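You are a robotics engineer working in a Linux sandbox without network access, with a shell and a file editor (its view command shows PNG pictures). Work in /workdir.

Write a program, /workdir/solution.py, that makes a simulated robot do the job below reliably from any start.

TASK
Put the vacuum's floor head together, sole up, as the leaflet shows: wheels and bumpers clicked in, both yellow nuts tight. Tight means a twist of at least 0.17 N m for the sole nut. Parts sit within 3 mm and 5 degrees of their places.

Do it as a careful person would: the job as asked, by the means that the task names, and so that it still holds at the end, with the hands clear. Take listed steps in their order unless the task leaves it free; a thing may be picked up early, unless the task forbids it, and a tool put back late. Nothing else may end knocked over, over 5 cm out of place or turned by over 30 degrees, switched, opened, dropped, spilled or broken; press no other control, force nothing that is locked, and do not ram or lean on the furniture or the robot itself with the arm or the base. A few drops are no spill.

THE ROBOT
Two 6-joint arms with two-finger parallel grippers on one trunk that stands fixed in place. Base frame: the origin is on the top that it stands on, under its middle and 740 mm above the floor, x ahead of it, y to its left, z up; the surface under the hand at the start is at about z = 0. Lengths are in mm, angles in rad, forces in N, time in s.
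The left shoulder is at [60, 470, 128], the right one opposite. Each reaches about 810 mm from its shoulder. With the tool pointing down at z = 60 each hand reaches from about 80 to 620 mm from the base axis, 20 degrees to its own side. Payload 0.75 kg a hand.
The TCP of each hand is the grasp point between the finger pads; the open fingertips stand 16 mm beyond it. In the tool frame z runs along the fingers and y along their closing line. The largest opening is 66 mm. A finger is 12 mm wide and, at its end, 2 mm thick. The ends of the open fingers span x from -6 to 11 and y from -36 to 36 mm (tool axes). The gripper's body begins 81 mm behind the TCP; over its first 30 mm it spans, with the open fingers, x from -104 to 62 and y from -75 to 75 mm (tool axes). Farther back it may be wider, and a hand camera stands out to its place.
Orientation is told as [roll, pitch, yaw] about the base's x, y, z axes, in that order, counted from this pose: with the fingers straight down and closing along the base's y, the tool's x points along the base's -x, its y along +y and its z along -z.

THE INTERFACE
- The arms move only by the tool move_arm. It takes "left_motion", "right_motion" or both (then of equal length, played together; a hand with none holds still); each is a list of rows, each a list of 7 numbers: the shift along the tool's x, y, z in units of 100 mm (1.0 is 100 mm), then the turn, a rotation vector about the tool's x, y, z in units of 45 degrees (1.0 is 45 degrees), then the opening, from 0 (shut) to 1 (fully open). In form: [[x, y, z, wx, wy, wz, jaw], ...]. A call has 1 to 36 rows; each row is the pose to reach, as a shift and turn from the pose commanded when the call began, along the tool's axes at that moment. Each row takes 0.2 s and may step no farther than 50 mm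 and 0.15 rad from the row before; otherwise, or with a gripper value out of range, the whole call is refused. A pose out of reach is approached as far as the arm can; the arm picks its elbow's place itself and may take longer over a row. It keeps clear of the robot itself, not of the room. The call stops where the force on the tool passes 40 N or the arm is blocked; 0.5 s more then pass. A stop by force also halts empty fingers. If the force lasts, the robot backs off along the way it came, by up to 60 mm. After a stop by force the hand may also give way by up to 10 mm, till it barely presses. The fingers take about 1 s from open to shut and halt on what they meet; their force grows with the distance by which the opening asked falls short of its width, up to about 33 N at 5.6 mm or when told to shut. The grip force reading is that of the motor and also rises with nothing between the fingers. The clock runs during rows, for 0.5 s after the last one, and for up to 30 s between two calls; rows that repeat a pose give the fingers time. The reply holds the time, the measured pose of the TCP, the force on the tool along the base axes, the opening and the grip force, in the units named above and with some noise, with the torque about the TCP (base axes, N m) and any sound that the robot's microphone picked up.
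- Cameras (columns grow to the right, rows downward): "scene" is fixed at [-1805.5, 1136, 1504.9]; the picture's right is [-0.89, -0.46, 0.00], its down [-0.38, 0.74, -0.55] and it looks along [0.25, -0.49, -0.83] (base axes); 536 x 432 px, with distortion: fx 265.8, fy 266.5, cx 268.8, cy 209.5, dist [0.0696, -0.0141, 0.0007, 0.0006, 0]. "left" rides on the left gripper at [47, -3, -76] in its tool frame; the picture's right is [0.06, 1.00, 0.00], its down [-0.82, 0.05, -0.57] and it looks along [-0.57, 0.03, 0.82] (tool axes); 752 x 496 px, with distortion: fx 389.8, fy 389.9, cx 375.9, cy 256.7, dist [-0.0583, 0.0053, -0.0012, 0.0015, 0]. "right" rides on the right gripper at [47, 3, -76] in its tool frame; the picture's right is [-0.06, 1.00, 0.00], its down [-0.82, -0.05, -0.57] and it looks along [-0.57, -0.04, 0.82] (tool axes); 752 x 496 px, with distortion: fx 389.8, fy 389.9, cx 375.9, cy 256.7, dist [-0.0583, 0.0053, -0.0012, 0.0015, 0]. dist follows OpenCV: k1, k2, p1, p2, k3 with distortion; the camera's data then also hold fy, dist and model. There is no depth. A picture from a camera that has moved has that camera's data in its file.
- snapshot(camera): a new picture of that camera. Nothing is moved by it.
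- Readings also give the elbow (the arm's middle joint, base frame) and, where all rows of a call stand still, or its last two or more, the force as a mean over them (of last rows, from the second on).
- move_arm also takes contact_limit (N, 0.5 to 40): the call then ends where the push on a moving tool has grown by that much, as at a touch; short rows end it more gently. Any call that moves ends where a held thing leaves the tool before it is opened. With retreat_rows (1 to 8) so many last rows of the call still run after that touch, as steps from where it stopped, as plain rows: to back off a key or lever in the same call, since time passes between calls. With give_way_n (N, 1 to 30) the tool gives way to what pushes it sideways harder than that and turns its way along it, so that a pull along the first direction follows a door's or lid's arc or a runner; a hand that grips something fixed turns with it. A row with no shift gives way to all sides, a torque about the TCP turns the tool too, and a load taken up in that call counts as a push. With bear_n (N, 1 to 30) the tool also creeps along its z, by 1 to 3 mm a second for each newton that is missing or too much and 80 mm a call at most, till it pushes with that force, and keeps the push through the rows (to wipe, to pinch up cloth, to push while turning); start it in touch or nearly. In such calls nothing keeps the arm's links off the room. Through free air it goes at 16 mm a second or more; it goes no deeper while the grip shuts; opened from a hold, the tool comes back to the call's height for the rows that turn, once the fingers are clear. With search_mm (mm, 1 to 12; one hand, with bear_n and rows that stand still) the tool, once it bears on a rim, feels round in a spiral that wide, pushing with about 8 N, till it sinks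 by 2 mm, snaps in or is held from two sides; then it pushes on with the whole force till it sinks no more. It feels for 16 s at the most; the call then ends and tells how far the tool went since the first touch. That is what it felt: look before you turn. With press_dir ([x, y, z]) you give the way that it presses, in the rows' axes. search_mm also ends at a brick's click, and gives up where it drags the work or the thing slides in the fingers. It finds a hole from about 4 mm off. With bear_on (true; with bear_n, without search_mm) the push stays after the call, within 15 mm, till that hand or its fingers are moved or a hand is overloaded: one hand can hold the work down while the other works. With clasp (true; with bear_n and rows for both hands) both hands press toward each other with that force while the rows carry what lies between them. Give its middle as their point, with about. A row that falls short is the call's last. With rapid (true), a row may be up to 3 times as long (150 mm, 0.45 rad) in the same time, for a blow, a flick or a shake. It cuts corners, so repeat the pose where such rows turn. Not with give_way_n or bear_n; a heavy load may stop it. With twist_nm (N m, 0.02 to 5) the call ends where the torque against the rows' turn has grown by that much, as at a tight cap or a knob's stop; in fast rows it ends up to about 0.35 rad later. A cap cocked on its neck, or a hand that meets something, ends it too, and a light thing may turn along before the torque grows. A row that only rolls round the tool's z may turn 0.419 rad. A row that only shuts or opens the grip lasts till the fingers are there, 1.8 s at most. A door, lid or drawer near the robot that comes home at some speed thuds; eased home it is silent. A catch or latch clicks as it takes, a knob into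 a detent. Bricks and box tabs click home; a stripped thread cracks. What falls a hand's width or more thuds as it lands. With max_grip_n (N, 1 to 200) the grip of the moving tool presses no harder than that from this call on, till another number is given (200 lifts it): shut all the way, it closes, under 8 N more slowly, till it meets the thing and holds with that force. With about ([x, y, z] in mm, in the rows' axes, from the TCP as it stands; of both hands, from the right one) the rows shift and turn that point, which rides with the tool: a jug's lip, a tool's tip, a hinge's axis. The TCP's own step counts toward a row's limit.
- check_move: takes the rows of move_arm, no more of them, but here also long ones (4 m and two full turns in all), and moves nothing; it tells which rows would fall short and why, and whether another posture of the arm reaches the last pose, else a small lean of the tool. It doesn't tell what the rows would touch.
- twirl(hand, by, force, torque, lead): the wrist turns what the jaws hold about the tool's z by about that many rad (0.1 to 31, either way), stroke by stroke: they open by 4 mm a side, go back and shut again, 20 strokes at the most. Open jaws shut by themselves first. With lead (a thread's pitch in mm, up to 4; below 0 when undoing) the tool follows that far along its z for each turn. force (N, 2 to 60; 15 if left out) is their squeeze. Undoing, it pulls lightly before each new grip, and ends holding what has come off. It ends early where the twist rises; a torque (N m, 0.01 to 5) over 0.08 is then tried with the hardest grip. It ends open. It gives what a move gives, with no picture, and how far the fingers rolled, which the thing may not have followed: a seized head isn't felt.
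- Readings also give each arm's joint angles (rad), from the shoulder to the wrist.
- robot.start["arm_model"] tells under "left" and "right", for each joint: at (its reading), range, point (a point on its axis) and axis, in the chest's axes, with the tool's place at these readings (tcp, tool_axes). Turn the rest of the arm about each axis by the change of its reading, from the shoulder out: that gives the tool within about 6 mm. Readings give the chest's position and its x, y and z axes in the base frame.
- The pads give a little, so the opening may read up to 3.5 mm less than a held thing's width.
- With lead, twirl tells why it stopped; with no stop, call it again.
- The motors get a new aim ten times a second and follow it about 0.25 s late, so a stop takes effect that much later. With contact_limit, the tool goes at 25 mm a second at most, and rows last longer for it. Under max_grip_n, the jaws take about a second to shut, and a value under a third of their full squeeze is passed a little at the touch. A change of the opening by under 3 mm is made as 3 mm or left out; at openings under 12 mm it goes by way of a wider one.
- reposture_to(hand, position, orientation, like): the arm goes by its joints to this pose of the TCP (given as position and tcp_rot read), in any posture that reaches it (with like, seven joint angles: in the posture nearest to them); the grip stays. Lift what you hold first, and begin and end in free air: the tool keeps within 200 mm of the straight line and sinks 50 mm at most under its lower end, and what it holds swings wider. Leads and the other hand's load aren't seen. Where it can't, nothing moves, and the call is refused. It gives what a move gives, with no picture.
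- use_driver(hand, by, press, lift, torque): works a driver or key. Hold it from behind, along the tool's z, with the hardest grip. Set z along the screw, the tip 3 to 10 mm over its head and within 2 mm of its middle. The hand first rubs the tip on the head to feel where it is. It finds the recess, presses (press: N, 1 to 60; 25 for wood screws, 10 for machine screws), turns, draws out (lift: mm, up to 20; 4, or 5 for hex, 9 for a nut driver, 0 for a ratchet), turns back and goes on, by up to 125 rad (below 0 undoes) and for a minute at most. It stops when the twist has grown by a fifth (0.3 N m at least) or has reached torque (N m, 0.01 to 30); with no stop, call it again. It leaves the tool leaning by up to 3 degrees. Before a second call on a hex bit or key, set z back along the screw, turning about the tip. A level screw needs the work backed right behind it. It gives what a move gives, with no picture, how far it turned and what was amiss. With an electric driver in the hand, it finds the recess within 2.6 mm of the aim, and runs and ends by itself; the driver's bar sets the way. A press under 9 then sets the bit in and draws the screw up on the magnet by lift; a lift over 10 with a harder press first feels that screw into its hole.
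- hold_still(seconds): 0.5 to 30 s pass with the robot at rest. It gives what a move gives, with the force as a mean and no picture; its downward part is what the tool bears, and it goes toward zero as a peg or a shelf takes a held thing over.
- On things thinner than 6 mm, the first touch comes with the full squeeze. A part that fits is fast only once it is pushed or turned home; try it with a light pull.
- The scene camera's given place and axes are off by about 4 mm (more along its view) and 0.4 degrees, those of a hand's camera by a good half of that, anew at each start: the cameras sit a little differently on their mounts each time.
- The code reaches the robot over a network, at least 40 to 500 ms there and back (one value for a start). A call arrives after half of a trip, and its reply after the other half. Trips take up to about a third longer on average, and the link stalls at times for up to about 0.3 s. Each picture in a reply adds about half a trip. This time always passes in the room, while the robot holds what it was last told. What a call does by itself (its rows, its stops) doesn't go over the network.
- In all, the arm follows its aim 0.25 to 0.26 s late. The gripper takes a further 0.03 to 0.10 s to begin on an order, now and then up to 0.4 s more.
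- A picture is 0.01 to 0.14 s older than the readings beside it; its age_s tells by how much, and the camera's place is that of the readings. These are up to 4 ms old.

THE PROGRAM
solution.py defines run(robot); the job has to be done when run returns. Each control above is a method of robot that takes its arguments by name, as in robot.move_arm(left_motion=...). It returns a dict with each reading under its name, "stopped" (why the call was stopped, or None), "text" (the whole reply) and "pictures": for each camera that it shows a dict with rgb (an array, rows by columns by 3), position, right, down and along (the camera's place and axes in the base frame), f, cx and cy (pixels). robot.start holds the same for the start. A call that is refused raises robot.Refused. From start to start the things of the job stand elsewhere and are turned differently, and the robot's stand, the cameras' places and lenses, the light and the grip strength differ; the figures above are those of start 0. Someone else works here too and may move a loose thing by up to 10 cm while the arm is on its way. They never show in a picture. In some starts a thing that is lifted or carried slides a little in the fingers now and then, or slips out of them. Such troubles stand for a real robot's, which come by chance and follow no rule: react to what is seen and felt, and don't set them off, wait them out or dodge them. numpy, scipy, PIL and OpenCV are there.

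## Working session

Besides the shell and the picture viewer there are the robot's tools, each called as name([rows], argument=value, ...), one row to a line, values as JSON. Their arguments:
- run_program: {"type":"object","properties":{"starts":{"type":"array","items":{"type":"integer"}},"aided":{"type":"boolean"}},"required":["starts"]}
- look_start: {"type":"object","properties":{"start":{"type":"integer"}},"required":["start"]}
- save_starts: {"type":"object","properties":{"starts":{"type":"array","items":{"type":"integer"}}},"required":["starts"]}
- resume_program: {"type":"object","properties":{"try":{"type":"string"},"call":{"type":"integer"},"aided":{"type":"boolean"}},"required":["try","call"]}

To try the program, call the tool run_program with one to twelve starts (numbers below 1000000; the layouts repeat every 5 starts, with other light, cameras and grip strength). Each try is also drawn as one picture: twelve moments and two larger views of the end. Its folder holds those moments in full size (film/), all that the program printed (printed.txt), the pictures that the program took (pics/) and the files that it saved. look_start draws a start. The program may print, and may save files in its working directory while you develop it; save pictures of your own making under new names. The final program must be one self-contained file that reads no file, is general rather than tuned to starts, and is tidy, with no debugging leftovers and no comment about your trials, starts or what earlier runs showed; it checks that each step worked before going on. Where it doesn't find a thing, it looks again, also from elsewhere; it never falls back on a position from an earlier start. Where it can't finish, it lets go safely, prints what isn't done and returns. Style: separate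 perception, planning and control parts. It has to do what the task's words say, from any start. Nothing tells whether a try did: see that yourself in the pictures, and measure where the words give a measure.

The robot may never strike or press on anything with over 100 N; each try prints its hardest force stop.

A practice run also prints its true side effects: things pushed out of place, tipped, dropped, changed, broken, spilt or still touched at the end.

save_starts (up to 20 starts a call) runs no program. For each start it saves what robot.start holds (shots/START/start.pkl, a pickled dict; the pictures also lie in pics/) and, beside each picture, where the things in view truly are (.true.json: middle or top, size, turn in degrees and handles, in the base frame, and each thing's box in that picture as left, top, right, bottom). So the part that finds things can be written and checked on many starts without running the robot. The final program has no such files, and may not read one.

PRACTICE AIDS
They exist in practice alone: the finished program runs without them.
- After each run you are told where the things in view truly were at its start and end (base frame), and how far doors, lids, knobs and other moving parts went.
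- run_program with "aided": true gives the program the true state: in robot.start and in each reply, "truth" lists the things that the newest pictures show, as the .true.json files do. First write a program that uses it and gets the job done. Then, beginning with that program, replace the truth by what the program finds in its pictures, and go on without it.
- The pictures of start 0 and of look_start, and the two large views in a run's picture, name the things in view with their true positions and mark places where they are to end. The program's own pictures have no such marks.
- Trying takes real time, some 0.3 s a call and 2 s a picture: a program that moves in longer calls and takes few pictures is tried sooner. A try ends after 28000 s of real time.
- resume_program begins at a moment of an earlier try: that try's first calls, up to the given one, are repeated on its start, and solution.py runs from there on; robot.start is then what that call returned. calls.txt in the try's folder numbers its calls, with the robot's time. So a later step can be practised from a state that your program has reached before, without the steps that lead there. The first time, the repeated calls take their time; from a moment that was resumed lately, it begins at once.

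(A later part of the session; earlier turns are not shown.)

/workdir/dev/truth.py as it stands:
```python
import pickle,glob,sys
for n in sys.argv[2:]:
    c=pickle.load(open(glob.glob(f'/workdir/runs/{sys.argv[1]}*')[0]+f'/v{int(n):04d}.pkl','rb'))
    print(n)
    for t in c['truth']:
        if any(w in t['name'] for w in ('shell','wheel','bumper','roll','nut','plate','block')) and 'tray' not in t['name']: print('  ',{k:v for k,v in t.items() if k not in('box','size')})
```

```bash
cd /workdir; cat src/b_parts.py; cat dev/wrap.py; cat build.py; cat lg.sh
```

```text
# ======================================================================================
# The parts and the gripper: shapes, seats and holds
# The shell's axes: origin under the trough's middle, x along the trough, y toward the neck
# ======================================================================================

SIDES = (-1, 1)
FINGERTIP = 16.5
TIPS = (3.5, 0, FINGERTIP)
WIDEST = 66.0


def fork(xs, middle, half_width, heights, slot, chamfer, colour):
    """Two prongs with a slot between them; heights are those of the foot, the slot's floor and the top."""
    foot, floor, top = heights
    prong = [(slot, foot), (half_width, foot), (half_width, top), (slot + chamfer[0], top), (slot, top - chamfer[1])]
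    return [box(xs, (middle - slot, middle + slot), (foot, floor), colour),
            *(slab(xs, [(middle + side * y, z) for y, z in prong], colour) for side in SIDES)]


def hole(centre, radius, colour):
    rim = ring(centre, radius, sides=16)
    return np.vstack([rim, rim[:1]]), EZ, colour


def shell_shape():
    length, foot, floor, top = (-129.4, 129.4), 0.9, 4.1, 34
    solids = [box(length, (-29.7, 86.4), (foot, floor), PURPLE), turned((0, 0, 17.5), [(29.7, 17.1), (115, 17.1)], DARK, 1)]
    for s in SIDES:
        solids += [box(length, (s * 26.2, s * 29.7), (floor, top), PURPLE),
                   box((s * 113.6, s * 129.4), (-26.2, 26.2), (floor, top), PURPLE),
                   box((s * 97.3, s * 100.3), (-26.2, 26.2), (floor, 11), PURPLE),
                   box((s * 80.4, s * 129.6), (-43.5, -29.7), (foot, 7.9), PURPLE),
                   turned((s * 52, 65, 0), [(floor, 10), (20, 10)], PURPLE),
                   turned((s * 52, 65, 0), [(20, 3), (34.9, 3), (36.4, 2)], PLAIN, sides=16)]
        solids += [box((s * 100.3, s * 113.6), (t * 12.6, t * 26.2), (floor, 11), PURPLE) for t in SIDES]
        solids += [turned((s * x, -37.8, 0), [(7.9, 3), (25.2, 3), (26.6, 2)], PURPLE, sides=16) for x in (90, 120)]
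        for inner, outer in ((93.5, 99.4), (118.5, 124.4)):
            solids += fork((s * inner, s * outer), 65, 13, (floor, 21.9, 31.3), 3.4, (1.9, 3), PURPLE)
    return Shape(solids)


def block_shape():
    return Shape(fork((-6, 6), 0, 12, (0, 14, 29), 4.45, (2.55, 4.5), PALE))


def roll_shape():
    tuft = box((-1.4, 1.4), (-1.4, 1.4), (11.3, 16.7)).corners
    tufts = [Solid((tuft + 4.02 * k * EX) @ turn(EX * (90 * row - 9 + 3.66 * abs(k)) * DEG).T, (RED, PLAIN)[row % 2])
             for row in range(4) for k in range(-22, 23)]
    return Shape([turned((0, 0, 0), [(-94.2, 11.5), (94.2, 11.5)], DARK, 0),
                  turned((0, 0, 0), [(-111.8, 4), (111.8, 4)], PLAIN, 0, 16), *tufts])


def wheel_shape():
    return Shape([turned((0, 0, 0), [(-7.1, 14.8), (-5, 18.1), (5, 18.1), (7.1, 14.8)], DARK, 0, 32),
                  turned((0, 0, 0), [(-8.7, 10.2), (8.7, 10.2)], YELLOW, 0),
                  turned((0, 0, 0), [(-16, 3), (16, 3)], PLAIN, 0, 16)])


def bumper_shape():
    return Shape([box((-24, 24), (-7, 7), (0, 24), TEAL)], [hole((s * 15, 0, 24), 3.5, TEAL) for s in SIDES])


def plate_shape():
    solids = [box((-130, 130), (-30, -19.5), (0, 4.9), DARK), box((-130, 130), (19.3, 35.2), (0, 4.9), DARK),
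              box((-35, 35), (22, 33), (4.9, 7.7), RED)]
    for s in SIDES:
        solids += [box((s * 96.3, s * 130), (-19.5, 19.3), (0, 4.9), DARK),
                   box((s * 39, s * 65), (31, 35), (-9.5, 0), DARK),
                   box((s * 39, s * 65), (31, 77), (-14, -9.5), DARK)]
    return Shape(solids, [hole((s * 52, 65, -9.5), 3.6, DARK) for s in SIDES])


def nut_shape():
    return Shape([turned((0, 0, 0), [(0, 12.1), (13.7, 11.75)], YELLOW)])


def finger_solids(gap):
    """Both fingers in the tool's axes, a little larger than they are."""
    blade = [(-2.2, -0.7, 17.2), (9.7, -0.7, 17.2), (9.7, 2, 17.2), (-2.2, 2, 17.2),
             (-18, 3.2, -26), (-18, 22, -26), (17.5, 3.2, -26), (17.5, 23.5, -26)]
    middle = [(-18, 3.2, -26), (-18, 22, -26), (17.5, 3.2, -26), (17.5, 23.5, -26),
              (-22, 5, -62), (-22, 42, -62), (22, 6, -39), (24, 42, -62), (10, 6, -62)]
    root = [(x, y, z) for y in (10, 75) for x, z in [(8, -44), (19, -38), (23, -43), (27, -52), (25, -62), (-15, -62)]]
    return [Solid([(x, s * (gap / 2 + y), z) for x, y, z in corners], outlined=False)
            for s in SIDES for corners in (blade, middle, root)]


def open_fingers_shape():
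    """The lines by which the open fingertips stand out in their own camera's picture."""
    line = [(16.3, 22.2, -25.7), (8.8, 0.2, 17.0), (-1.4, 0.0, 16.4), (-16.5, 4.1, -25.7)]
    return Shape([], [([(x, s * (WIDEST / 2 + y), z) for x, y, z in line], -EZ, PLAIN) for s in SIDES])


@dataclass(frozen=True)
class Hold:
    """Where the fingers meet a part: at `centre`, with their spot `pad`, closing along one of `lines`.

    The tool may lean by any of `leans` about that line, and opens by `play` beyond the width to let go."""
    centre: tuple
    lines: tuple
    width: float
    pad: tuple
    leans: tuple = (0,)
    play: float = 0


@dataclass(frozen=True, eq=False)
class Kind:
    """A sort of part.

    colours: the least share of each colour's bodies that has to show in that colour
    crispness: the share of its outline that usually shows as edges
    twins: in how many turns about the upright it looks the same
    rest: the height of its origin as it is laid out
    round_about: its axis of revolution, if it has one
    seats: where its origin belongs in the shell
    clear, rim, drop: the heights over the seat at which it is clear of the shell, enters its guide, and is let go
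    press: where the shut fingertips push it home, if it clicks in
    detour: how much effort it is worth to save setting it down on the way"""
    name: str
    shape: Shape
    colours: dict
    crispness: float
    twins: int = 1
    rest: float = 0
    round_about: int = None
    seats: tuple = ()
    clear: float = 0
    rim: float = 0
    drop: float = 0
    hold: Hold = None
    press: Hold = None
    detour: float = np.inf


def twins_of(kind, place):
    return [place @ flat_pose(0, 0, 0, 2 * np.pi * k / kind.twins) for k in range(kind.twins)]


LEANS = (0, -8, 8, -16, 16, -24, 24, -32, 32)
ALL_ROUND = tuple(turn(EZ * angle * DEG) @ EX for angle in range(0, 180, 30))

SHELL = Kind("shell", shell_shape(), {PURPLE: 0.3}, crispness=0.5)
BLOCK = Kind("bearing block", block_shape(), {PALE: 0.2}, crispness=0.45, twins=2, rest=4,
             seats=((-107, 0, 4), (107, 0, 4)), clear=30, rim=7, drop=0.5, detour=2,
             hold=Hold((0, 0, 23), (EY,), 24, (5.7, 0, 10.5), LEANS, 8))
ROLL = Kind("brush roll", roll_shape(), {DARK: 0.3, RED: 0.2}, crispness=0.36, twins=2, rest=26, round_about=0,
            seats=((0, 0, 22),), clear=17, rim=16, drop=1,
            hold=Hold((0, 0, 0), (EY,), 31, (2.5, 0, 12.5), LEANS[:3], 3))
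WHEEL = Kind("wheel", wheel_shape(), {DARK: 0.3, YELLOW: 0.01}, crispness=0.34, twins=2, rest=26, round_about=0,
             seats=((109, 65, 25), (-109, 65, 25)), clear=25, rim=15.5, drop=1, detour=8,
             hold=Hold((0, 0, 0), (EY,), 36, (2.5, 0, 9.5), LEANS, 8),
             press=Hold((0, 0, 18), (EX,), 0, TIPS))
BUMPER = Kind("bumper", bumper_shape(), {TEAL: 0.5}, crispness=0.52, twins=2, rest=4,
              seats=((-105, -37.8, 8), (105, -37.8, 8)), clear=26, rim=18.5, drop=7, detour=3,
              hold=Hold((0, 0, 19), (EX,), 48, (2.5, 0, 11.5), LEANS, 8),
              press=Hold((0, 0, 24), ALL_ROUND[1:], 0, TIPS, LEANS[:3]))
PLATE = Kind("sole plate", plate_shape(), {DARK: 0.3, RED: 0.4}, crispness=0.5, rest=22,
             seats=((0, 0, 34),), clear=17, rim=16.4, drop=0.5,
             hold=Hold((18, 27.25, 2.5), (EY,), 16, (2.5, 0, 12.5), LEANS[:3], 5))
NUT = Kind("nut", nut_shape(), {YELLOW: 0.6}, crispness=0.34, twins=12, rest=4, round_about=2,
           seats=((52, 65, 25), (-52, 65, 25)), clear=17, rim=11.4, drop=5.5, detour=2,
           hold=Hold((0, 0, 9), ALL_ROUND, 24.5, (1, 0, 11.5), (0,), 7))
LEAFLET_ORDER = (BLOCK, ROLL, WHEEL, BUMPER, PLATE, NUT)
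FINGERS = Kind("fingers", open_fingers_shape(), {}, crispness=0.7)



# ---------------------------------------------------------------- dev wrapper
import pickle,time,io,os,traceback,builtins
np.set_printoptions(precision=2,suppress=True,linewidth=200)
_L=open('log.txt','w'); _S=dict(n=0,t=0,views=[],moves=[],cur=None,t0=time.time())
def log(*a): builtins.print(f"[{_S['n']}]",*a,file=_L,flush=True)
def print(*a): log('PRINT',*a); builtins.print(_S['n'],*[str(x)[:110] for x in a])
def pp(T): return f"({T[0,3]:.1f},{T[1,3]:.1f},{T[2,3]:.1f}|"+",".join(f"{a:.1f}" for a in Rotation.from_matrix(T[:3,:3]).as_euler('xyz',True))+")"
class _Robot:
    def __init__(s,r): s._r=r; s.start=r.start; s.Refused=r.Refused
    def __getattr__(s,name):
        def call(**k):
            try: r=getattr(s._r,name)(**k)
            except s.Refused as e: _S['n']+=1; log('REFUSED',name,e); raise
            _S['n']+=1; t=r.get('text',''); _S['t']=r.get('time',_S['t'])
            if name=='check_move':
                if 'fall short' in t: log('check',t[:230].replace('\n',' '))
            elif name=='snapshot': _S['truth']=r.get('truth')
            else:
                _S['now']=r.get('truth'); side=_S['side']=k.get('hand') or ([x[:-7] for x in k if x.endswith('_motion')]+[_S.get('side','right')])[0]
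                extra=' | '.join(l for l in t.split('\n') if l and not l.startswith(('left_','right_','chest','time','left joints','right joints')))
                log(' ',name[:4],side[0],len(k.get(side+'_motion',())),f"t={_S['t']:.0f}",np.array(r[side+'_position']),'F',np.array(r[side+'_wrist_force']).round(0),'Tz',r[side+'_ft_torque'][2],'gap',r[side+'_finger_gap'],r[side+'_gripper_force'],extra[:400])
            return r
        return call
def _flush():
    c=_S['cur']
    if c is None: return
    im=(255*(c['data']['rgb'][::-1,::-1,::-1]/255.)**.7).astype(np.uint8).copy()
    for px,ok in c.pop('px'):
        for q in (751,495)-px: cv2.circle(im,(int(q[0]*16),int(q[1]*16)),5,(0,255,0) if ok else (0,0,255),-1,cv2.LINE_AA,4)
    cv2.putText(im,str(c['n']),(4,22),0,.8,(0,255,255),2); cv2.imwrite(f"o{c['n']:04d}.jpg",im,[1,90])
    c['data']={**c['data'],'rgb':cv2.imencode('.png',c['data']['rgb'])[1]}
    pickle.dump(c,open(f"v{c['n']:04d}.pkl",'wb')); _S['cur']=None
class _P(pickle.Pickler):
    def persistent_id(s,o):
        if isinstance(o,_Robot): return 'robot'
        if isinstance(o,Kind): return [k for k,v in globals().items() if v is o][0]
        if isinstance(o,type) and o.__name__ in ('World','Filter','Frame','Joints','Thing','Hand','Arm','Planner','Assembly','Kinematics','Move','Scout','Fitter') : return o.__name__
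def _dumps(o): f=io.BytesIO(); _P(f).dump(o); return f.getvalue()
def _wrap(cls,name):
    def deco(f):
        old=getattr(cls,name); setattr(cls,name,lambda s,*a,**k:f(old,s,*a,**k))
    return deco
@_wrap(View,'__init__')
def _(old,s,world,hand,data):
    _flush(); old(s,world,hand,data); _S['cur']=dict(n=_S['n'],side=hand.side,data=data,px=[],world=_dumps(world),truth=_S.get('truth')); _S['m']=[]
@_wrap(View,'fit')
def _(old,s,*a,**k):
    r=old(s,*a,**k); _S['m'].append(round(float(r.merit),2)); return r
def _draw(s,t,ok): _S['cur']['px'].append((Outline(s.picture,t.kind.shape,inverse(s.camera.place)@t.place,s.screens(t)).pixels,ok))
@_wrap(View,'track')
def _(old,s,t,*a,**k):
    _S['m']=[]; b=inverse(s.camera.place)@t.place; r=old(s,t,*a,**k)
    if t.kind is not FINGERS and max(_S['m'],default=0)>0:
        log('   track',t.kind.name,r,_S['m'],pp(t.local),'d',offset(b,inverse(s.camera.place)@t.place)/np.repeat((1,DEG),3)); _draw(s,t,r)
    return r
@_wrap(View,'discover')
def _(old,s,kind,*a,**k):
    _S['m']=[]; t0=time.time(); r=old(s,kind,*a,**k); log('   discover',kind.name,_S['m'],[pp(t.place) for t in r],f'{time.time()-t0:.1f}s')
    for t in r: _draw(s,t,True)
    return r
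@_wrap(Arm,'follow')
def _(old,s,path,*a,**k):
    b=s.joints; g=s.trims.copy(); r=old(s,path,*a,**k)
    _S['moves'].append(dict(n=_S['n'],side=s.side,before=b,path=np.array(path),orders=_S['orders'],after=s.joints,load=s.load and s.load.kind.name,gains=g))
    if len(path)==1: log('     nudge',(path[-1]-b)/DEG,'->',(path[-1]-s.joints)/DEG)
    return r
@_wrap(Arm,'send')
def _(old,s,orders,*a,**k): _S['orders']=np.array(orders); return old(s,orders,*a,**k)
@_wrap(Arm,'roll')
def _(old,s,*a,**k):
    r=old(s,*a,**k)
    if s.opening==0: log(f'twist {r:.2f} at {s.joints[5]/DEG:.0f} gap {s.hand.gap}',*[(t['centre'],t['yaw']) for t in _S.get('now') or [] if ('nut' in t['name'] and np.linalg.norm(t['centre']-s.tool[:3,3])<40) or 'shell' in t['name']])
    return r
@_wrap(Fitter,'choose')
def _(old,s,moves,*a,**k):
    log('options',np.array([o.effort for o in moves[:6]])); r=old(s,moves,*a,**k); m=r[1]; log('choose',m.side,round(float(m.effort),2),pp(m.hold),pp(m.goal),'seat' if m.frame else 'TABLE'); return r
@_wrap(Fitter,'dip')
def _(old,s,arm,*a,**k):
    old(s,arm,*a,**k); t=arm.load; m=_S['moves'][-1]; h=arm.hand
    def rel(q):
        P=inverse(s.world.shell.place)@h.kinematics.forward(q+h.joints.errors)@h.tool.local@t.local
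        x=min(t.kind.seats,key=lambda x:np.linalg.norm(x-P[:3,3])); return (P[:3,3]-x-(0,0,t.kind.rim)).round(2).tolist()
    log('DIP',t.kind.name,arm.side,rel(m['before']),rel(m['after']))
@_wrap(Assembly,'fill')
def _(old,s,kind,seat,*a,**k):
    open(f"ck{_S['n']:04d}.pkl",'wb').write(_dumps(s)); log('=== FIT',kind.name,seat,f"real {time.time()-_S['t0']:.0f}s",*[h.joints.errors/DEG for h in s.world.hands.values()])
    if (kind.name,seat[0]>0)==STOP: raise SystemExit
    r=old(s,kind,seat,*a,**k)
    if s.part: m=s.world.misfit(s.part,seat); log('RESULT',r,kind.name,m[0].round(1),round(m[1]/DEG,1))
    return r
def run(robot):
    robot=_Robot(robot)
    try:
        if RESUME:
            import base64
            class U(pickle.Unpickler):
                def persistent_load(s,k): return robot if k=='robot' else globals()[k]
            job=U(io.BytesIO(base64.b64decode(RESUME[1]))).load(); _S['n']=RESUME[0]
        else: job=Assembly(robot)
        MAIN(job)
    except SystemExit: pass
    except BaseException: log(traceback.format_exc()); builtins.print(traceback.format_exc()[-160:])
    _flush(); pickle.dump(_S['moves'],open('moves.pkl','wb')); open(f"ck{_S['n']:04d}.pkl",'wb').write(_dumps(job)); log('END',f"real {time.time()-_S['t0']:.0f}s cpu {time.process_time():.0f}s")
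def MAIN(job): job.build()
import sys,glob,base64,argparse
p=argparse.ArgumentParser(); p.add_argument('--final',action='store_true'); p.add_argument('--resume'); p.add_argument('--stop'); p.add_argument('--main'); a=p.parse_args()
s=''.join(open(f).read() for f in sorted(glob.glob('/workdir/src/*.py')))
if not a.final:
    s+=open('/workdir/dev/wrap.py').read()
    s+=f"STOP={(a.stop[:-1],a.stop[-1]=='+') if a.stop else None!r}\n"
    s+=f"RESUME={(int(a.resume[-8:-4]),base64.b64encode(open(a.resume,'rb').read())) if a.resume else None!r}\n"
    if a.main: s+=open(a.main).read()
compile(s,'solution.py','exec'); open('/workdir/solution.py','w').write(s)
#!/bin/bash
# lg.sh run from to [grep pattern] ; run may be 012 or 012_start3
f=$(ls -d /workdir/runs/$1* | head -1)/log.txt
awk -v a=$2 -v b=$3 -F'[][]' '{n=$2+0; if($0!~/^\[/) n=m; m=n; if(n>=a && n<=b) print}' $f | grep -E "${4:-.}" | sed -E 's/ +/ /g; s/\[ /[/g; s/\. / /g; s/\.\]/]/g; s/-0\.0([,|)])/0\1/g; s/bearing //; s/brush //; s/True //' | cut -c1-${5:-230}
```

```bash
cd /workdir; ./lg.sh 022_start1 0 10 . 400; cat runs/022_start1/calls.txt | head -20; ls runs/022_start1
```

```text
[1] repo l 0 t=1 [315.4 275.3 309.3] F [-4 3 -7] Tz 0.03 gap 66.1 0.1 
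[2] REFUSED check_move 1.0015151515151515 is not a number from 0 to 1
[3] REFUSED check_move 1.0015151515151515 is not a number from 0 to 1
[4] REFUSED check_move 1.0015151515151515 is not a number from 0 to 1
[5] REFUSED check_move 1.0015151515151515 is not a number from 0 to 1
[6] REFUSED check_move 1.0015151515151515 is not a number from 0 to 1
[6] Traceback (most recent call last):
 File "solution.py", line 1901, in run
 MAIN(job)
 ~~~~^^^^^
 File "solution.py", line 1905, in MAIN
 def MAIN(job): job.build()
 ~~~~~~~~~^^
 File "solution.py", line 1791, in build
 self.scout.survey()
 ~~~~~~~~~~~~~~~~~^^
 File "solution.py", line 1414, in survey
 self.look(side, spot, [SHELL])
 ~~~~~~~~~^^^^^^^^^^^^^^^^^^^^^
 File "solution.py", line 1394, in look
 arm = self.arms[side].take_turn()
 File "solution.py", line 1337, in take_turn
 self.partner.travel(rest_pose(self.partner.side))
 ~~~~~~~~~~~~~~~~~~~^^^^^^^^^^^^^^^^^^^^^^^^^^^^^^
 File "solution.py", line 1331, in travel
 raise Mishap(f"the {self.side} arm has no way to {goal[:3, 3].round()}")
<run_path>.Mishap: the left arm has no way to [230 320 170]
[6] END real 2s cpu 2s
1 1.3 s reposture_to
calls.txt
ck0006.pkl
film
film.png
log.txt
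moves.pkl
o0000.jpg
pics
printed.txt
solution.py
v0000.pkl
```

```bash
cd /workdir; ./lg.sh 022_start2 0 2000 'FIT|RESULT|PRINT|choose|END' 200
```

```text
[52] === FIT block (-107, 0, 4) real 143s [0.12 -0.63 0.06 -0.61 -0.28 3.15] [0.34 0.45 -0.55 -0.83 0.43 2.08]
[54] choose left 0.01 (-5.7,0.0,33.5|180.0,0.0,0.0) (-107.0,0.0,4.0|0.0,0.0,180.0) seat
[81] RESULT block [0.2 0.3 0.2] 0.5
[81] === FIT block (107, 0, 4) real 184s [0.09 -0.51 -0.15 -0.43 -0.21 3.18] [0.26 0.38 -0.47 -0.87 0.38 2.09]
[83] choose left 1.32 (-7.1,0.0,32.6|180.0,-8.0,0.0) (107.0,0.0,4.0|0.0,0.0,0.0) seat
[138] RESULT block [-0.6 -0.3 0.1] 0.7
[138] === FIT roll (0, 0, 22) real 282s [0.05 -0.58 -0.06 -0.42 -0.34 3.11] [0.27 0.37 -0.46 -0.9 0.38 2.1 ]
[140] choose left 0.06 (2.5,0.0,12.5|180.0,0.0,180.0) (0.0,0.0,22.0|0.0,0.0,0.0) seat
[164] RESULT roll [-0.1 0 -0.7] 0.2
[164] === FIT wheel (109, 65, 25) real 325s [0.05 -0.57 -0.09 -0.39 -0.3 3.16] [0.25 0.38 -0.47 -0.9 0.37 2.1 ]
[166] choose left 1.28 (-5.0,0.0,8.4|180.0,-16.0,0.0) (109.0,65.0,25.0|0.0,0.0,0.0) seat
[202] choose right 0.05 (0.0,3.5,34.5|180.0,0.0,-90.0) (109.0,65.0,25.0|0.0,0.0,0.0) seat
[214] RESULT wheel [-0 -0.2 -0.2] 0.2
[214] === FIT wheel (-109, 65, 25) real 397s [0.09 -0.54 -0.13 -0.41 -0.28 3.15] [0.29 0.35 -0.44 -1.05 0.37 2.13]
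[218] choose left 0.25 (-3.8,0.0,9.1|180.0,-8.0,0.0) (-109.0,65.0,25.0|0.0,0.0,180.0) seat
[254] choose left 0.04 (0.0,3.5,34.5|180.0,0.0,-90.0) (-109.0,65.0,25.0|0.0,0.0,0.0) seat
[266] RESULT wheel [-0.3 -0.3 0 ] 0.4
[266] === FIT bumper (-105, -37.8, 8) real 464s [0.07 -0.52 -0.14 -0.39 -0.28 3.13] [0.29 0.36 -0.44 -1.05 0.37 2.13]
[268] choose left 1.08 (0.0,-2.5,30.5|180.0,0.0,90.0) (-105.0,-37.8,8.0|0.0,0.0,180.0) seat
[329] choose left 0.0 (3.0,1.7,40.5|-180.0,0.0,-150.0) (-105.0,-37.8,8.0|0.0,0.0,0.0) seat
[340] RESULT bumper [0.2 -0.1 -0.1] 0.7
[340] === FIT bumper (105, -37.8, 8) real 599s [0.08 -0.55 -0.13 -0.36 -0.26 3.14] [0.29 0.38 -0.48 -1.07 0.37 2.14]
[344] choose right 1.44 (0.0,4.1,30.0|180.0,-8.0,-90.0) (105.0,-37.8,8.0|0.0,0.0,0.0) seat
[370] choose right 0.01 (-3.0,1.8,40.5|180.0,0.0,-30.0) (105.0,-37.8,8.0|0.0,0.0,0.0) seat
[382] RESULT bumper [-0.4 -0.1 -0.2] 0.9
[382] === FIT sole plate (0, 0, 34) real 674s [0.03 -0.52 -0.15 -0.38 -0.25 3.16] [0.29 0.35 -0.34 -1.01 0.28 2.19]
[384] choose right 0.13 (15.5,27.2,15.0|180.0,0.0,0.0) (0.0,0.0,34.0|0.0,0.0,0.0) seat
[407] RESULT sole plate [1 -0.5 -0.1] 1.7
[407] === FIT nut (52, 65, 25) real 727s [0.06 -0.52 -0.15 -0.39 -0.25 3.16] [0.26 0.37 -0.38 -1.03 0.29 2.15]
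[409] choose right 0.31 (0.5,0.9,20.5|-180.0,0.0,-120.0) (52.0,65.0,25.0|0.0,0.0,120.0) seat
[440] PRINT Trying again, as the nut isn't in its seat.
[450] choose right 0.05 (0.5,0.9,20.5|-180.0,0.0,-120.0) (52.0,65.0,25.0|0.0,0.0,120.0) seat
[465] PRINT Trying again, as the shell doesn't show where it was.
[515] choose right 0.0 (4.7,4.7,19.8|179.8,-0.7,-122.8) (52.0,65.0,25.0|0.0,0.0,120.0) seat
[517] PRINT Trying again, as the right arm: stopped in row 7 (right hand): the force on the tool passed its limit at 40 N (the readings are from after the stop); the commanded pose is now the measured
[568] choose right 0.07 (5.4,5.5,16.0|179.1,-1.2,-124.4) (52.0,65.0,25.0|0.0,0.0,30.0) seat
[571] PRINT Trying again, as the shell doesn't show where it was.
[621] choose right 0.07 (5.7,5.6,16.1|178.7,-1.4,-125.2) (52.0,65.0,25.0|0.0,0.0,30.0) seat
[624] PRINT Trying again, as the shell doesn't show where it was.
[674] choose right 0.07 (5.7,5.6,16.0|178.5,-1.4,-125.1) (52.0,65.0,25.0|0.0,0.0,30.0) seat
[677] PRINT Trying again, as the shell doesn't show where it was.
[727] choose right 0.07 (5.6,5.4,16.0|178.3,-1.1,-125.2) (52.0,65.0,25.0|0.0,0.0,30.0) seat
[730] PRINT Trying again, as the shell doesn't show where it was.
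[780] choose right 0.07 (5.7,5.6,16.1|178.2,-1.1,-125.0) (52.0,65.0,25.0|0.0,0.0,30.0) seat
[783] PRINT Trying again, as the shell doesn't show where it was.
[833] choose right 0.07 (5.7,5.7,16.1|178.1,-1.1,-125.0) (52.0,65.0,25.0|0.0,0.0,30.0) seat
[836] PRINT Trying again, as the shell doesn't show where it was.
[886] choose right 0.07 (5.8,5.7,16.1|178.0,-1.2,-125.1) (52.0,65.0,25.0|0.0,0.0,30.0) seat
[889] PRINT Trying again, as the shell doesn't show where it was.
[889] RESULT False nut [0.4 -1.2 26.3] 0.4
[893] PRINT Not done: ['nut', 'nut']
[893] END real 3735s cpu 416s
```

```bash
cd /workdir; ./lg.sh 022_start2 398 452 'track (nut|sole|shell)|DIP|twist|PRINT|heard' 220; python3 dev/truth.py 022_start2 407 440
```

```text
[401] DIP sole plate right [-0.43, -0.12, 2.57] [0.85, -0.29, -6.1]
[402] track shell [1.25, 1.25] (131.8,10.7,0|0.2,0.1,-97.1) d [0.43 0.02 0.12 -0.16 -0.05 -0.07]
[402] track sole plate [0.54, 0.54] (-16.0,27.3,15.6|-179.7,-0.1,0.5) d [-0.02 0.02 0 0.03 -0.02 -0.06]
[407] track shell [1.11, 1.11] (131.7,10.3,0|0.2,0.1,-97.1) d [0.6 -0.19 -0.25 -0.13 -0.08 0.03]
[407] track sole plate [1.13, 1.14] (1.0,-0.5,33.9|1.7,0.1,0.1) d [0.54 -0.07 -0.08 1.35 0.73 0.38]
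[412] track nut [1.02, 0.99] (146.3,-334.7,4.3|0.3,-0.8,0.6) d [0.3 0.3 1.32 0.45 -0.5 1.37]
[415] track nut [1.01, 1.05] (146.2,-334.9,3.5|0.0,-0.1,0.6) d [0.01 -0.35 -0.98 0.11 -0.02 0.05]
[427] track shell [1.17, 1.17] (131.7,10.2,0|0.2,0.1,-97.0) d [0.52 -0.42 -0.28 -0.18 -0.27 0.14]
[427] track nut [1.09, 1.18] (0.8,0.0,19.7|179.0,-0.6,-119.1) d [0.24 0.52 0.52 -0.88 0.5 -1.07]
[429] track shell [1.17, 1.18] (131.7,10.3,0|0.2,0.1,-97.0) d [-0.22 -0.06 0.34 -0 0.03 -0.03]
[429] track nut [1.03, 1.1] (0.9,0.1,19.6|179.1,-1.0,-118.3) d [-0.09 0.02 0.08 0.05 0.35 -0.82]
[431] DIP nut right [-0.14, 0.06, 2.6] [1.7, -0.39, -5.88]
[432] track shell [1.09, 1.13] (131.6,9.6,0|0.2,0.1,-97.3) d [0.95 -0.03 -0.17 -0.01 -0.03 -0.21]
[432] track nut [1.07, 1.12] (0.8,0.1,19.5|178.9,-1.1,-118.1) d [0.01 0.02 0.13 -0.12 0.14 -0.23]
[436] twist 0.13 at 121 gap 23.6 ([165.0, 3.0, 18.0], -97.0) ([187.0, -52.0, 37.0], -21.0)
[440] track shell [0.68, 0.9] (130.0,5.6,0|0.2,0.1,-98.5) d [4.29 -1.32 -0.35 -0.13 -0.08 -1.17]
[440] track nut [1.07, 1.26] (51.4,64.8,31.9|-5.0,0,120.8) d [0.49 0.91 1.41 -4.35 -0.7 0.65]
[440] PRINT Trying again, as the nut isn't in its seat.
[446] track shell [0.77, 0.79] (129.9,5.7,0|0.2,0.1,-98.5) d [0.05 -0.25 0.01 -0.02 -0.01 -0.1 ]
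[446] track nut [1.11, 1.13] (51.6,64.9,31.7|-5.4,0.1,120.8) d [-0.08 -0.21 -0.18 -0.38 0.14 0.07]
[446] track sole plate [1.06, 1.07] (0.8,-0.6,33.8|1.6,0.0,0.0) d [-0.25 -0.04 -0.26 -0.13 -0.11 -0.09]
[446] track shell [0.79, 0.78, 0.09, 0.07, 0.06] (129.8,5.9,0|0.2,0.1,-98.5) d [0 0.03 0 0.03 0.01 -0 ]
407
   {'name': 'floor head shell', 'centre': [165.0, 6.0, 18.0], 'yaw': -97.0, 'tilt': 0, 'foot_top_z': [0.0, 36.0]}
   {'name': 'bearing block', 'centre': [118.0, -96.0, 19.0], 'yaw': 83.0, 'tilt': 0, 'foot_top_z': [4.0, 33.0]}
   {'name': 'bearing block', 'centre': [144.0, 117.0, 19.0], 'yaw': -97.0, 'tilt': 0, 'foot_top_z': [4.0, 33.0]}
   {'name': 'brush roll', 'centre': [130.0, 11.0, 22.0], 'yaw': -97.0, 'tilt': 9, 'foot_top_z': [4.0, 40.0]}
   {'name': 'sole plate', 'centre': [153.0, 7.0, 31.0], 'yaw': -97.0, 'tilt': 0, 'foot_top_z': [20.0, 42.0]}
   {'name': 'rear wheel', 'centre': [208.0, 111.0, 25.0], 'yaw': -97.0, 'tilt': 9, 'foot_top_z': [4.0, 45.0]}
   {'name': 'rear wheel', 'centre': [182.0, -105.0, 25.0], 'yaw': 83.0, 'tilt': 9, 'foot_top_z': [4.0, 45.0]}
   {'name': 'rubber bumper', 'centre': [80.0, -89.0, 20.0], 'yaw': -98.0, 'tilt': 0, 'foot_top_z': [8.0, 32.0]}
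   {'name': 'rubber bumper', 'centre': [105.0, 119.0, 20.0], 'yaw': -98.0, 'tilt': 0, 'foot_top_z': [8.0, 32.0]}
440
   {'name': 'floor head shell', 'centre': [163.0, 1.0, 18.0], 'yaw': -98.0, 'tilt': 0, 'foot_top_z': [0.0, 36.0]}
   {'name': 'bearing block', 'centre': [113.0, -99.0, 19.0], 'yaw': 82.0, 'tilt': 0, 'foot_top_z': [4.0, 33.0]}
   {'name': 'bearing block', 'centre': [144.0, 112.0, 19.0], 'yaw': -98.0, 'tilt': 0, 'foot_top_z': [4.0, 33.0]}
   {'name': 'brush roll', 'centre': [128.0, 7.0, 22.0], 'yaw': -98.0, 'tilt': 9, 'foot_top_z': [4.0, 40.0]}
   {'name': 'sole plate', 'centre': [151.0, 2.0, 31.0], 'yaw': -98.0, 'tilt': 0, 'foot_top_z': [20.0, 42.0]}
   {'name': 'rear wheel', 'centre': [208.0, 105.0, 25.0], 'yaw': -98.0, 'tilt': 9, 'foot_top_z': [4.0, 45.0]}
   {'name': 'rear wheel', 'centre': [177.0, -111.0, 25.0], 'yaw': 82.0, 'tilt': 9, 'foot_top_z': [4.0, 45.0]}
   {'name': 'sole nut', 'centre': [185.0, -54.0, 37.0], 'yaw': -22.0, 'tilt': 0, 'foot_top_z': [31.0, 44.0]}
   {'name': 'rubber bumper', 'centre': [76.0, -92.0, 20.0], 'yaw': -99.0, 'tilt': 0, 'foot_top_z': [8.0, 32.0]}
   {'name': 'sole nut', 'centre': [225.0, -338.0, 11.0], 'yaw': 87.0, 'tilt': 0, 'foot_top_z': [4.0, 18.0]}
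   {'name': 'rubber bumper', 'centre': [106.0, 116.0, 20.0], 'yaw': -99.0, 'tilt': 0, 'foot_top_z': [8.0, 32.0]}
```

```bash
cd /workdir; cat src/c_picture.py; cat dev/lib.py dev/truth.py dev/ed.py ov.py
```

```text
# ======================================================================================
# Perception: pictures, and the fitting of known shapes to their edges
# ======================================================================================

HUES = {PURPLE: (280, 40, 0.12), TEAL: (177, 30, 0.25), YELLOW: (47, 16, 0.35), RED: (2, 15, 0.35)}


def ramp(values, low, high):
    return np.clip((values - low) / (high - low), 0, 1)


class Picture:
    """One picture of a hand camera. Poses here are told in the camera's axes."""

    def __init__(self, data):
        self.rgb = np.ascontiguousarray(data["rgb"], np.float32)
        self.focal = np.array([data["f"], data.get("fy", data["f"])], float)
        self.centre = np.array([data["cx"], data["cy"]], float)
        self.distortion = np.array(data.get("dist", np.zeros(5)), float)
        self.size = np.array(self.rgb.shape[1::-1])
        smooth = cv2.GaussianBlur(self.rgb, (0, 0), 0.8)
        self.slopes = [cv2.Sobel(smooth, cv2.CV_32F, 1 - k, k) / 8 for k in (0, 1)]
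        grain = np.median(np.linalg.norm(self.slopes[0][::3, ::3], axis=2))
        self.faint = np.float32(0.4 + 1.5 * grain) + 0.025 * cv2.GaussianBlur(self.rgb.mean(2), (0, 0), 3)

    def project(self, points):
        x, y = (points[..., :2] / np.maximum(points[..., 2:], 1.0)).clip(-1.6, 1.6).T
        k1, k2, p1, p2, k3 = self.distortion
        r2 = x * x + y * y
        gain = 1 + r2 * (k1 + r2 * (k2 + r2 * k3))
        bent = [x * gain + 2 * p1 * x * y + p2 * (r2 + 2 * x * x), y * gain + p1 * (r2 + 2 * y * y) + 2 * p2 * x * y]
        return np.array(bent).T * self.focal + self.centre

    def rays(self, pixels):
        flat = (np.asarray(pixels, float).reshape(-1, 1, 2) - self.centre) / self.focal
        flat = cv2.undistortPoints(flat, np.eye(3), self.distortion)[:, 0]
        return unit(np.c_[flat, np.ones(len(flat))])

    def shows(self, points, screens):
        """Which points lie within the frame and behind none of the screens, each a shape with its pose."""
        pixels = self.project(points)
        shown = (points[:, 2] > 20) & ((pixels > 3) & (pixels < self.size - 4)).all(1)
        for shape, place in screens:
            if shown.any():
                back = inverse(place)
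                shown[shown] = ~shape.hides(back[:3, 3], apply(back, points[shown]))
        return shown

    @staticmethod
    def sample(image, pixels):
        pixels = pixels.astype(np.float32)
        return cv2.remap(image, pixels[..., 0], pixels[..., 1], cv2.INTER_LINEAR)

    @cached_property
    def colour_maps(self):
        """For each colour: how much each pixel looks like it, judged against the grey of the surroundings."""
        smooth = cv2.GaussianBlur(self.rgb, (0, 0), 1.1)
        some = smooth[::4, ::4].reshape(-1, 3)
        greys = some[np.argsort(np.ptp(some, axis=1) / (some.max(1) + 1))[:len(some) * 3 // 4]]
        white = np.median(greys[greys.mean(1) >= np.median(greys.mean(1))], axis=0) + 1
        hue, saturation, value = cv2.split(cv2.cvtColor(smooth / white + 0.02, cv2.COLOR_RGB2HSV))
        maps = {colour: ramp(np.abs(wrap(hue - middle, 360)), width, width / 2) * ramp(saturation, least, least + 0.15)
                for colour, (middle, width, least) in HUES.items()}
        grey = ramp(saturation, 0.3, 0.2)
        ground = (grey * ramp(value, 0.55, 0.75) * ramp(value, 1.5, 1.3) + 1e-3)[::8, ::8]
        level = cv2.GaussianBlur(ground * value[::8, ::8], (0, 0), 7) / cv2.GaussianBlur(ground, (0, 0), 7)
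        brightness = value / cv2.resize(level, self.rgb.shape[1::-1])
        warmth = saturation * np.cos((hue - 38) * np.float32(DEG))
        maps[PALE] = ramp(brightness + 4 * warmth, 1.15, 1.45) * grey
        maps[DARK] = ramp(brightness, 0.87, 0.72) * (1 - np.maximum(maps[PURPLE], maps[TEAL]))
        return maps

    @cached_property
    def gates(self):
        """For each colour: where an edge of a body of that colour may lie."""
        return np.array([0.1 + 0.9 * cv2.dilate(self.colour_maps[colour], np.ones((7, 7))) if colour in HUES
                         else np.ones_like(self.faint) for colour in range(PLAIN + 1)], np.float32)

    @cached_property
    def edge_maps(self):
        """For eight directions: how clearly an edge of that direction passes near each pixel."""
        gx, gy = self.slopes
        xx, xy, yy = (gx * gx).sum(2), (gx * gy).sum(2), (gy * gy).sum(2)
        direction = 0.5 * np.arctan2(2 * xy, xx - yy)
        clarity = (xx + yy) / (xx + yy + 4 * self.faint ** 2)
        maps = [clarity * cv2.pow(np.cos(direction - np.float32(k * np.pi / 8)), 12) for k in range(8)]
        maps = [cv2.GaussianBlur(cv2.dilate(m, np.ones((3, 3))), (0, 0), 1.2) for m in maps]
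        return np.array([m - 0.7 * cv2.blur(m, (21, 21)) for m in maps])

    def cells(self, pixels):
        whole = pixels.round().astype(int).clip(0, self.size - 1)
        return whole[..., 1], whole[..., 0]

    def edges_near(self, pixels, normals, colours, reach, keep=4):
        """Distances along the normals to the clearest edges, and their clarity from 0 to 1."""
        steps = np.arange(-reach - 1, reach + 2)
        tangents = normals[:, ::-1] * (1, -1)
        line = pixels[:, None] + steps[None, :, None] * normals[:, None]
        gx, gy = (sum(self.sample(slope, line + side * tangents[:, None]) for side in (-1.5, 0, 1.5)) / 3
                  for slope in self.slopes)
        across = np.linalg.norm(gx * normals[:, :1, None] + gy * normals[:, 1:, None], axis=2)
        along = np.linalg.norm(gx * tangents[:, :1, None] + gy * tangents[:, 1:, None], axis=2)[:, 1:-1]
        before, peak, after = across[:, :-2], across[:, 1:-1], across[:, 2:]
        rows, columns = self.cells(line[:, 1:-1])
        faint = self.faint[rows, columns]
        clarity = peak ** 2 / (peak ** 2 + faint ** 2) * (0.5 + 0.5 * peak / (peak + 4 * faint))
        clarity *= (peak > before) & (peak >= after) & (along < 0.6 * peak) & (peak > 0.5 * faint)
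        clarity *= self.gates[colours[:, None], rows, columns]
        where = steps[1:-1] + (0.5 * (after - before) / np.maximum(2 * peak - before - after, 1e-6)).clip(-0.5, 0.5)
        best = np.argsort(-clarity, axis=1)[:, :keep]
        return np.take_along_axis(where, best, 1), np.take_along_axis(clarity, best, 1)


class Outline:
    """The edge points that a shape at some pose would show in a picture."""

    def __init__(self, picture, shape, place, screens):
        self.picture = picture
        chosen = shape.seen_from(inverse(place)[:3, 3])
        chosen = chosen[picture.shows(apply(place, shape.points[chosen]), screens)]
        self.points, self.tangents = shape.points[chosen], shape.tangents[chosen]
        self.lengths, self.colours = shape.lengths[chosen], shape.colours[chosen]
        self.pixels, self.normals, self.weights = self.drawn(place)

    def drawn(self, place):
        pixels = self.picture.project(apply(place, self.points))
        run = (self.picture.project(apply(place, self.points + 0.1 * self.tangents)) - pixels) * 10
        weights = np.minimum(np.linalg.norm(run, axis=1) * self.lengths / 5, 1.5)
        return pixels, unit(run)[:, ::-1] * (1, -1), weights

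    def shifts(self, place):
        """How far each point has moved across its edge at another pose, in pixels."""
        return ((self.picture.project(apply(place, self.points)) - self.pixels) * self.normals).sum(1)

    def rates(self, place):
        return np.array([self.shifts(nudged(place, step)) / 1e-4 for step in 1e-4 * np.eye(6)]).T


class Fit:
    """A shape's pose fitted to a picture, under a guess with a covariance (its spread).

    match is the share of the outline that lies on edges, amount the outline's length; information and pull
    are the curvature and the slope of the picture's own evidence at the fitted pose."""

    def __init__(self, picture, shape, guess, spread, start, screens, widths=(3.0, 1.5, 0.8)):
        self.place, self.match, self.amount, self.extent, self.focus = start, 0.0, 0.0, 1.0, np.zeros(3)
        self.information, self.pull = np.zeros((6, 6)), np.zeros(6)
        belief = np.linalg.inv(spread)
        for width in widths:
            outline = Outline(picture, shape, self.place, screens)
            if outline.weights.sum() < 6:
                self.match = 0.0
                break
            where, clarity = picture.edges_near(outline.pixels, outline.normals, outline.colours, int(3 * width) + 1)
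            rates = outline.rates(self.place)
            for _ in range(6):
                gaps = where - outline.shifts(self.place)[:, None]
                likeness = clarity * np.exp(-0.5 * (gaps / width) ** 2)
                shares = clarity * likeness / (likeness.sum(1, keepdims=True) + 0.15)
                shares *= outline.weights[:, None] / (1.2 + 0.4 * width) ** 2
                self.information = rates.T @ (rates * shares.sum(1, keepdims=True))
                pull = rates.T @ (shares * gaps).sum(1)
                step = np.linalg.solve(self.information + belief, pull + belief @ offset(self.place, guess))
                self.place = nudged(self.place, step)
                self.pull = pull - self.information @ step
            self.amount = outline.weights.sum()
            self.match = outline.weights @ (clarity * np.exp(-0.5 * (gaps / 1.2) ** 2)).max(1) / self.amount
            self.extent, self.focus = np.ptp(outline.pixels, axis=0).max() + 1, outline.points.mean(0)
        away = offset(guess, self.place)
        self.merit = self.match * self.amount / (self.amount + 10) - 0.003 * away @ belief @ away


def likely_poses(picture, shape, guess, spread, screens, count):
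    """Scans the poses that the spread allows; gives the few whose outline meets most edges."""
    outline = Outline(picture, shape, guess, screens)
    if len(outline.points) < 8:
        return []
    random = np.random.default_rng(0)
    some = random.permutation(len(outline.points))[:260]
    middle = outline.points.mean(0)
    tries = [guess] + [nudged(guess, step) for step in random.multivariate_normal(np.zeros(6), spread, 60)]
    moves = picture.project(np.array([apply(place, outline.points[some]) for place in tries])) - outline.pixels[some]
    reach = int(np.clip(3.2 * moves.mean(1).std(0).max(), 6, 70))
    warp = (moves - moves.mean(1, keepdims=True)).std()
    edges, gates = (sliding_window_view(np.pad(maps, ((0, 0), (reach, reach), (reach, reach))),
                                        (2 * reach + 1,) * 2, axis=(1, 2))[..., ::2, ::2]
                    for maps in (picture.edge_maps, picture.gates))
    found = []
    for place, move in zip(tries[:int(np.clip(4 * warp ** 2, 1, 61))], moves):
        pixels, normals, weights = (values[some] for values in outline.drawn(place))
        rows, columns = picture.cells(pixels - move.mean(0))
        directions = (np.arctan2(normals[:, 1], normals[:, 0]) * 8 / np.pi).round().astype(int) % 8
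        votes = (edges[directions, rows, columns] + 0.2) * gates[outline.colours[some], rows, columns]
        scores = np.tensordot((weights / weights.sum()).astype(np.float32), votes, 1)
        peaks = np.argwhere(scores == cv2.dilate(scores, np.ones((5, 5))))
        for row, column in peaks[np.argsort(-scores[tuple(peaks.T)])[:3]]:
            centre = apply(place, middle)
            goal = picture.project(centre) - move.mean(0) + (2 * column - reach, 2 * row - reach)
            shift = picture.rays(goal)[0] * np.linalg.norm(centre) - centre
            found.append((scores[row, column], pose(shift) @ place))
    chosen = []
    for _, place in sorted(found, key=lambda item: -item[0])[:30]:
        pixels = picture.project(apply(place, outline.points[some]))
        if all(np.abs(pixels - other).mean() > 2.5 for _, other in chosen):
            chosen.append((place, pixels))
    return [place for place, _ in chosen[:count]]


def fit_shape(picture, shape, guess, spread, screens, count=3):
    """The best fit within the spread: a wide scan, then a narrow one round its result."""
    best = Fit(picture, shape, guess, spread, guess, screens)
    for scale, tries in ((1, count), (0.15, 2)):
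        starts = likely_poses(picture, shape, guess if scale == 1 else best.place, scale * spread, screens, tries)
        best = max([best] + [Fit(picture, shape, guess, spread, start, screens) for start in starts], key=lambda fit: fit.merit)
    again = Fit(picture, shape, guess, spread, best.place, screens, widths=(1.5, 1.0, 0.8))
    return again if again.merit > best.merit - 0.005 else best


def colours_agree(picture, kind, place, screens):
    """Whether what shows of a part at this pose has the part's colours."""
    for colour, least in kind.colours.items():
        points = apply(place, kind.shape.probes[colour])
        points = points[picture.shows(points, screens)]
        if len(points) > 10 and picture.colour_maps[colour][picture.cells(picture.project(points))].mean() < least:
            return False
    return True


def poses_by_colour(picture, kind, camera, lie, spots, screens, count):
    """The few poses, among these spots and all turns about the upright, at which a part's colours fit best.

    lie is its pose at the spot (0, 0); camera, spots and the result are in the base frame."""
    back, shape, main = inverse(camera), kind.shape, next(iter(kind.colours))
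    coarse = np.stack(np.meshgrid(*(np.arange(4, size + 4, 8) for size in picture.size)), axis=-1)
    free = picture.shows(150 * picture.rays(coarse), screens).reshape(coarse.shape[:2])
    free[[0, -1]] = free[:, [0, -1]] = False

    def share(colour, points, unseen):
        rows, columns = picture.cells(picture.project(apply(back, spots[:, None] + points)))
        likeness = picture.colour_maps[colour] if colour == main else picture.gates[colour] - 0.1
        return np.where(free[rows // 8, columns // 8], likeness[rows, columns], unseen).mean(1)

    middle = apply(lie, shape.middle)
    if shape.radius < 40:
        spots = spots[share(main, ring(middle, 4, sides=4), 0) > 0.3]
        around = share(main, ring(middle, shape.radius + 5, sides=12), 0.3)
    else:
        spots = spots[::3][share(main, ring(middle, 22, sides=8), 0.2)[::3] > 0.15]
        around = 0
    if not len(spots):
        return []
    found = []
    for yaw in np.arange(0, 2 * np.pi / (kind.twins if lie[2, 2] > 0.99 and kind is not ROLL else 1), 8 / shape.radius):
        place = flat_pose(0, 0, 0, yaw) @ lie
        shares = [share(colour, apply(place, shape.probes[colour][:60]), least / 2) for colour, least in kind.colours.items()]
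        scores = (shares[0] - around) * np.prod([0.5 + 0.5 * ramp(part, 0, 2 * least)
                                                 for part, least in zip(shares, kind.colours.values())], axis=0)
        found += [(scores[k], pose(spots[k]) @ place) for k in np.argsort(-scores)[:40] if scores[k] > 0.15]
    chosen = []
    for _, place in sorted(found, key=lambda item: -item[0]):
        steps = [offset(other, place) for other in chosen]
        close = [step for step in steps if np.linalg.norm(step[:3]) < shape.radius]
        if len(close) < 3 and all(np.linalg.norm(step[3:]) > 30 * DEG or np.linalg.norm(step[:3]) > 25 for step in close):
            chosen.append(place)
        if len(chosen) == count:
            break
    return chosen


import sys,glob,time,pickle
sys.path.insert(0,'/workdir/dev')
from show import load,grid,bright
for _f in sorted(glob.glob('/workdir/src/*.py')): exec(compile(open(_f).read(),_f,'exec'))
np.set_printoptions(precision=2,suppress=True,linewidth=190)
def overlay(view,things,scale=1):
    im=bright(view.picture.rgb[::-1,::-1,::-1].astype(np.uint8)); im=cv2.resize(im,None,fx=scale,fy=scale,interpolation=cv2.INTER_AREA)
    for t in things:
        o=Outline(view.picture,t.kind.shape,inverse(view.camera.place)@t.place,view.screens(t))
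        for q in ((751,495)-o.pixels+.5)*scale-.5: cv2.circle(im,(int(q[0]*16),int(q[1]*16)),6,(0,255,0),-1,cv2.LINE_AA,4)
    return im
def pp(T): return f"({T[0,3]:.1f},{T[1,3]:.1f},{T[2,3]:.1f}|"+",".join(f"{a:.1f}" for a in Rotation.from_matrix(T[:3,:3]).as_euler('xyz',True))+")"
import io
def rundir(run,st='*'): return sorted(glob.glob(f'/workdir/runs/{int(run):03d}_start{st}'))[0]
def loads(b,robot=None):
    class U(pickle.Unpickler):
        def persistent_load(s,k): return robot if k=='robot' else globals()[k]
    return U(io.BytesIO(b)).load()
def ck(run,n,st='*'): return loads(open(rundir(run,st)+f'/ck{n:04d}.pkl','rb').read())
def vw(run,n,st='*'):
    c=pickle.load(open(rundir(run,st)+f'/v{n:04d}.pkl','rb')); c['data']['rgb']=cv2.imdecode(c['data']['rgb'],1); W=loads(c['world']); v=View(W,W.hands[c['side']],c['data']); v.c=c; return v
import pickle,glob,sys
for n in sys.argv[2:]:
    c=pickle.load(open(glob.glob(f'/workdir/runs/{sys.argv[1]}*')[0]+f'/v{int(n):04d}.pkl','rb'))
    print(n)
    for t in c['truth']:
        if any(w in t['name'] for w in ('shell','wheel','bumper','roll','nut','plate','block')) and 'tray' not in t['name']: print('  ',{k:v for k,v in t.items() if k not in('box','size')})
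def ed(f,*pairs):
    import glob
    p=f if '/' in f else glob.glob(f'/workdir/src/{f}_*.py')[0]; s=open(p).read()
    for a,b in zip(pairs[::2],pairs[1::2]):
        if isinstance(a,tuple):
            i=s.index(a[0]); j=s.index(a[1],i+1) if a[1] else len(s); s=s[:i]+b+s[j:]
        else:
            assert a in s,('missing',a); s=s.replace(a,b)
    open(p,'w').write(s)
import sys,glob,cv2,numpy as np
sys.path.insert(0,'/workdir/dev'); from show import grid
d=sorted(glob.glob(f'/workdir/runs/{sys.argv[1]}*'))[0]; cols=int(sys.argv[2]); sc=float(sys.argv[3].rstrip('c')); ims=[]
for n in sys.argv[4:]:
    im=cv2.imread(f'{d}/o{int(n):04d}.jpg')
    if sys.argv[3].endswith('c'): im=im[176:,176:576].copy(); cv2.putText(im,n,(4,18),0,.6,(0,255,255),1)
    ims.append(cv2.resize(im,None,fx=sc,fy=sc,interpolation=cv2.INTER_AREA if sc<1 else cv2.INTER_CUBIC))
cv2.imwrite('/workdir/v/a.png',grid(ims,cols))
```

```bash
cd /workdir; python3 ov.py 022_start2 2 1.5c 432 440 446 407; ./lg.sh 022_start2 432 440 . 200
```

```text
[432] track shell [1.09, 1.13] (131.6,9.6,0|0.2,0.1,-97.3) d [0.95 -0.03 -0.17 -0.01 -0.03 -0.21]
[432] track nut [1.07, 1.12] (0.8,0.1,19.5|178.9,-1.1,-118.1) d [0.01 0.02 0.13 -0.12 0.14 -0.23]
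[433] move r 5 t=748 [187.5 -51.5 51.1] F [-2 -6 -5] Tz -0.03 gap 23.7 31.3 
[434] move r 7 t=750 [187.4 -51.7 50.9] F [4 11 8] Tz 0.04 gap 23.6 31.0 
[436] move r 10 t=753 [187.3 -53.5 50.6] F [-1 -1 5] Tz 0.17 gap 23.6 30.4 
[436] twist 0.13 at 121 gap 23.6 ([165.0, 3.0, 18.0], -97.0) ([187.0, -52.0, 37.0], -21.0)
[437] move r 2 t=754 [187.3 -53.5 50.5] F [1 6 2] Tz -0.01 gap 31.6 0.0 
[438] move r 9 t=757 [187.7 -53.5 79.8] F [1 6 -0] Tz 0.01 gap 31.6 0.1 
[439] move r 2 t=759 [187.7 -53.6 79.7] F [1 3 1] Tz -0.03 gap 65.5 0.1 
[440] track shell [0.68, 0.9] (130.0,5.6,0|0.2,0.1,-98.5) d [4.29 -1.32 -0.35 -0.13 -0.08 -1.17]
[440] track nut [1.07, 1.26] (51.4,64.8,31.9|-5.0,0,120.8) d [0.49 0.91 1.41 -4.35 -0.7 0.65]
[440] PRINT Trying again, as the nut isn't in its seat.
```

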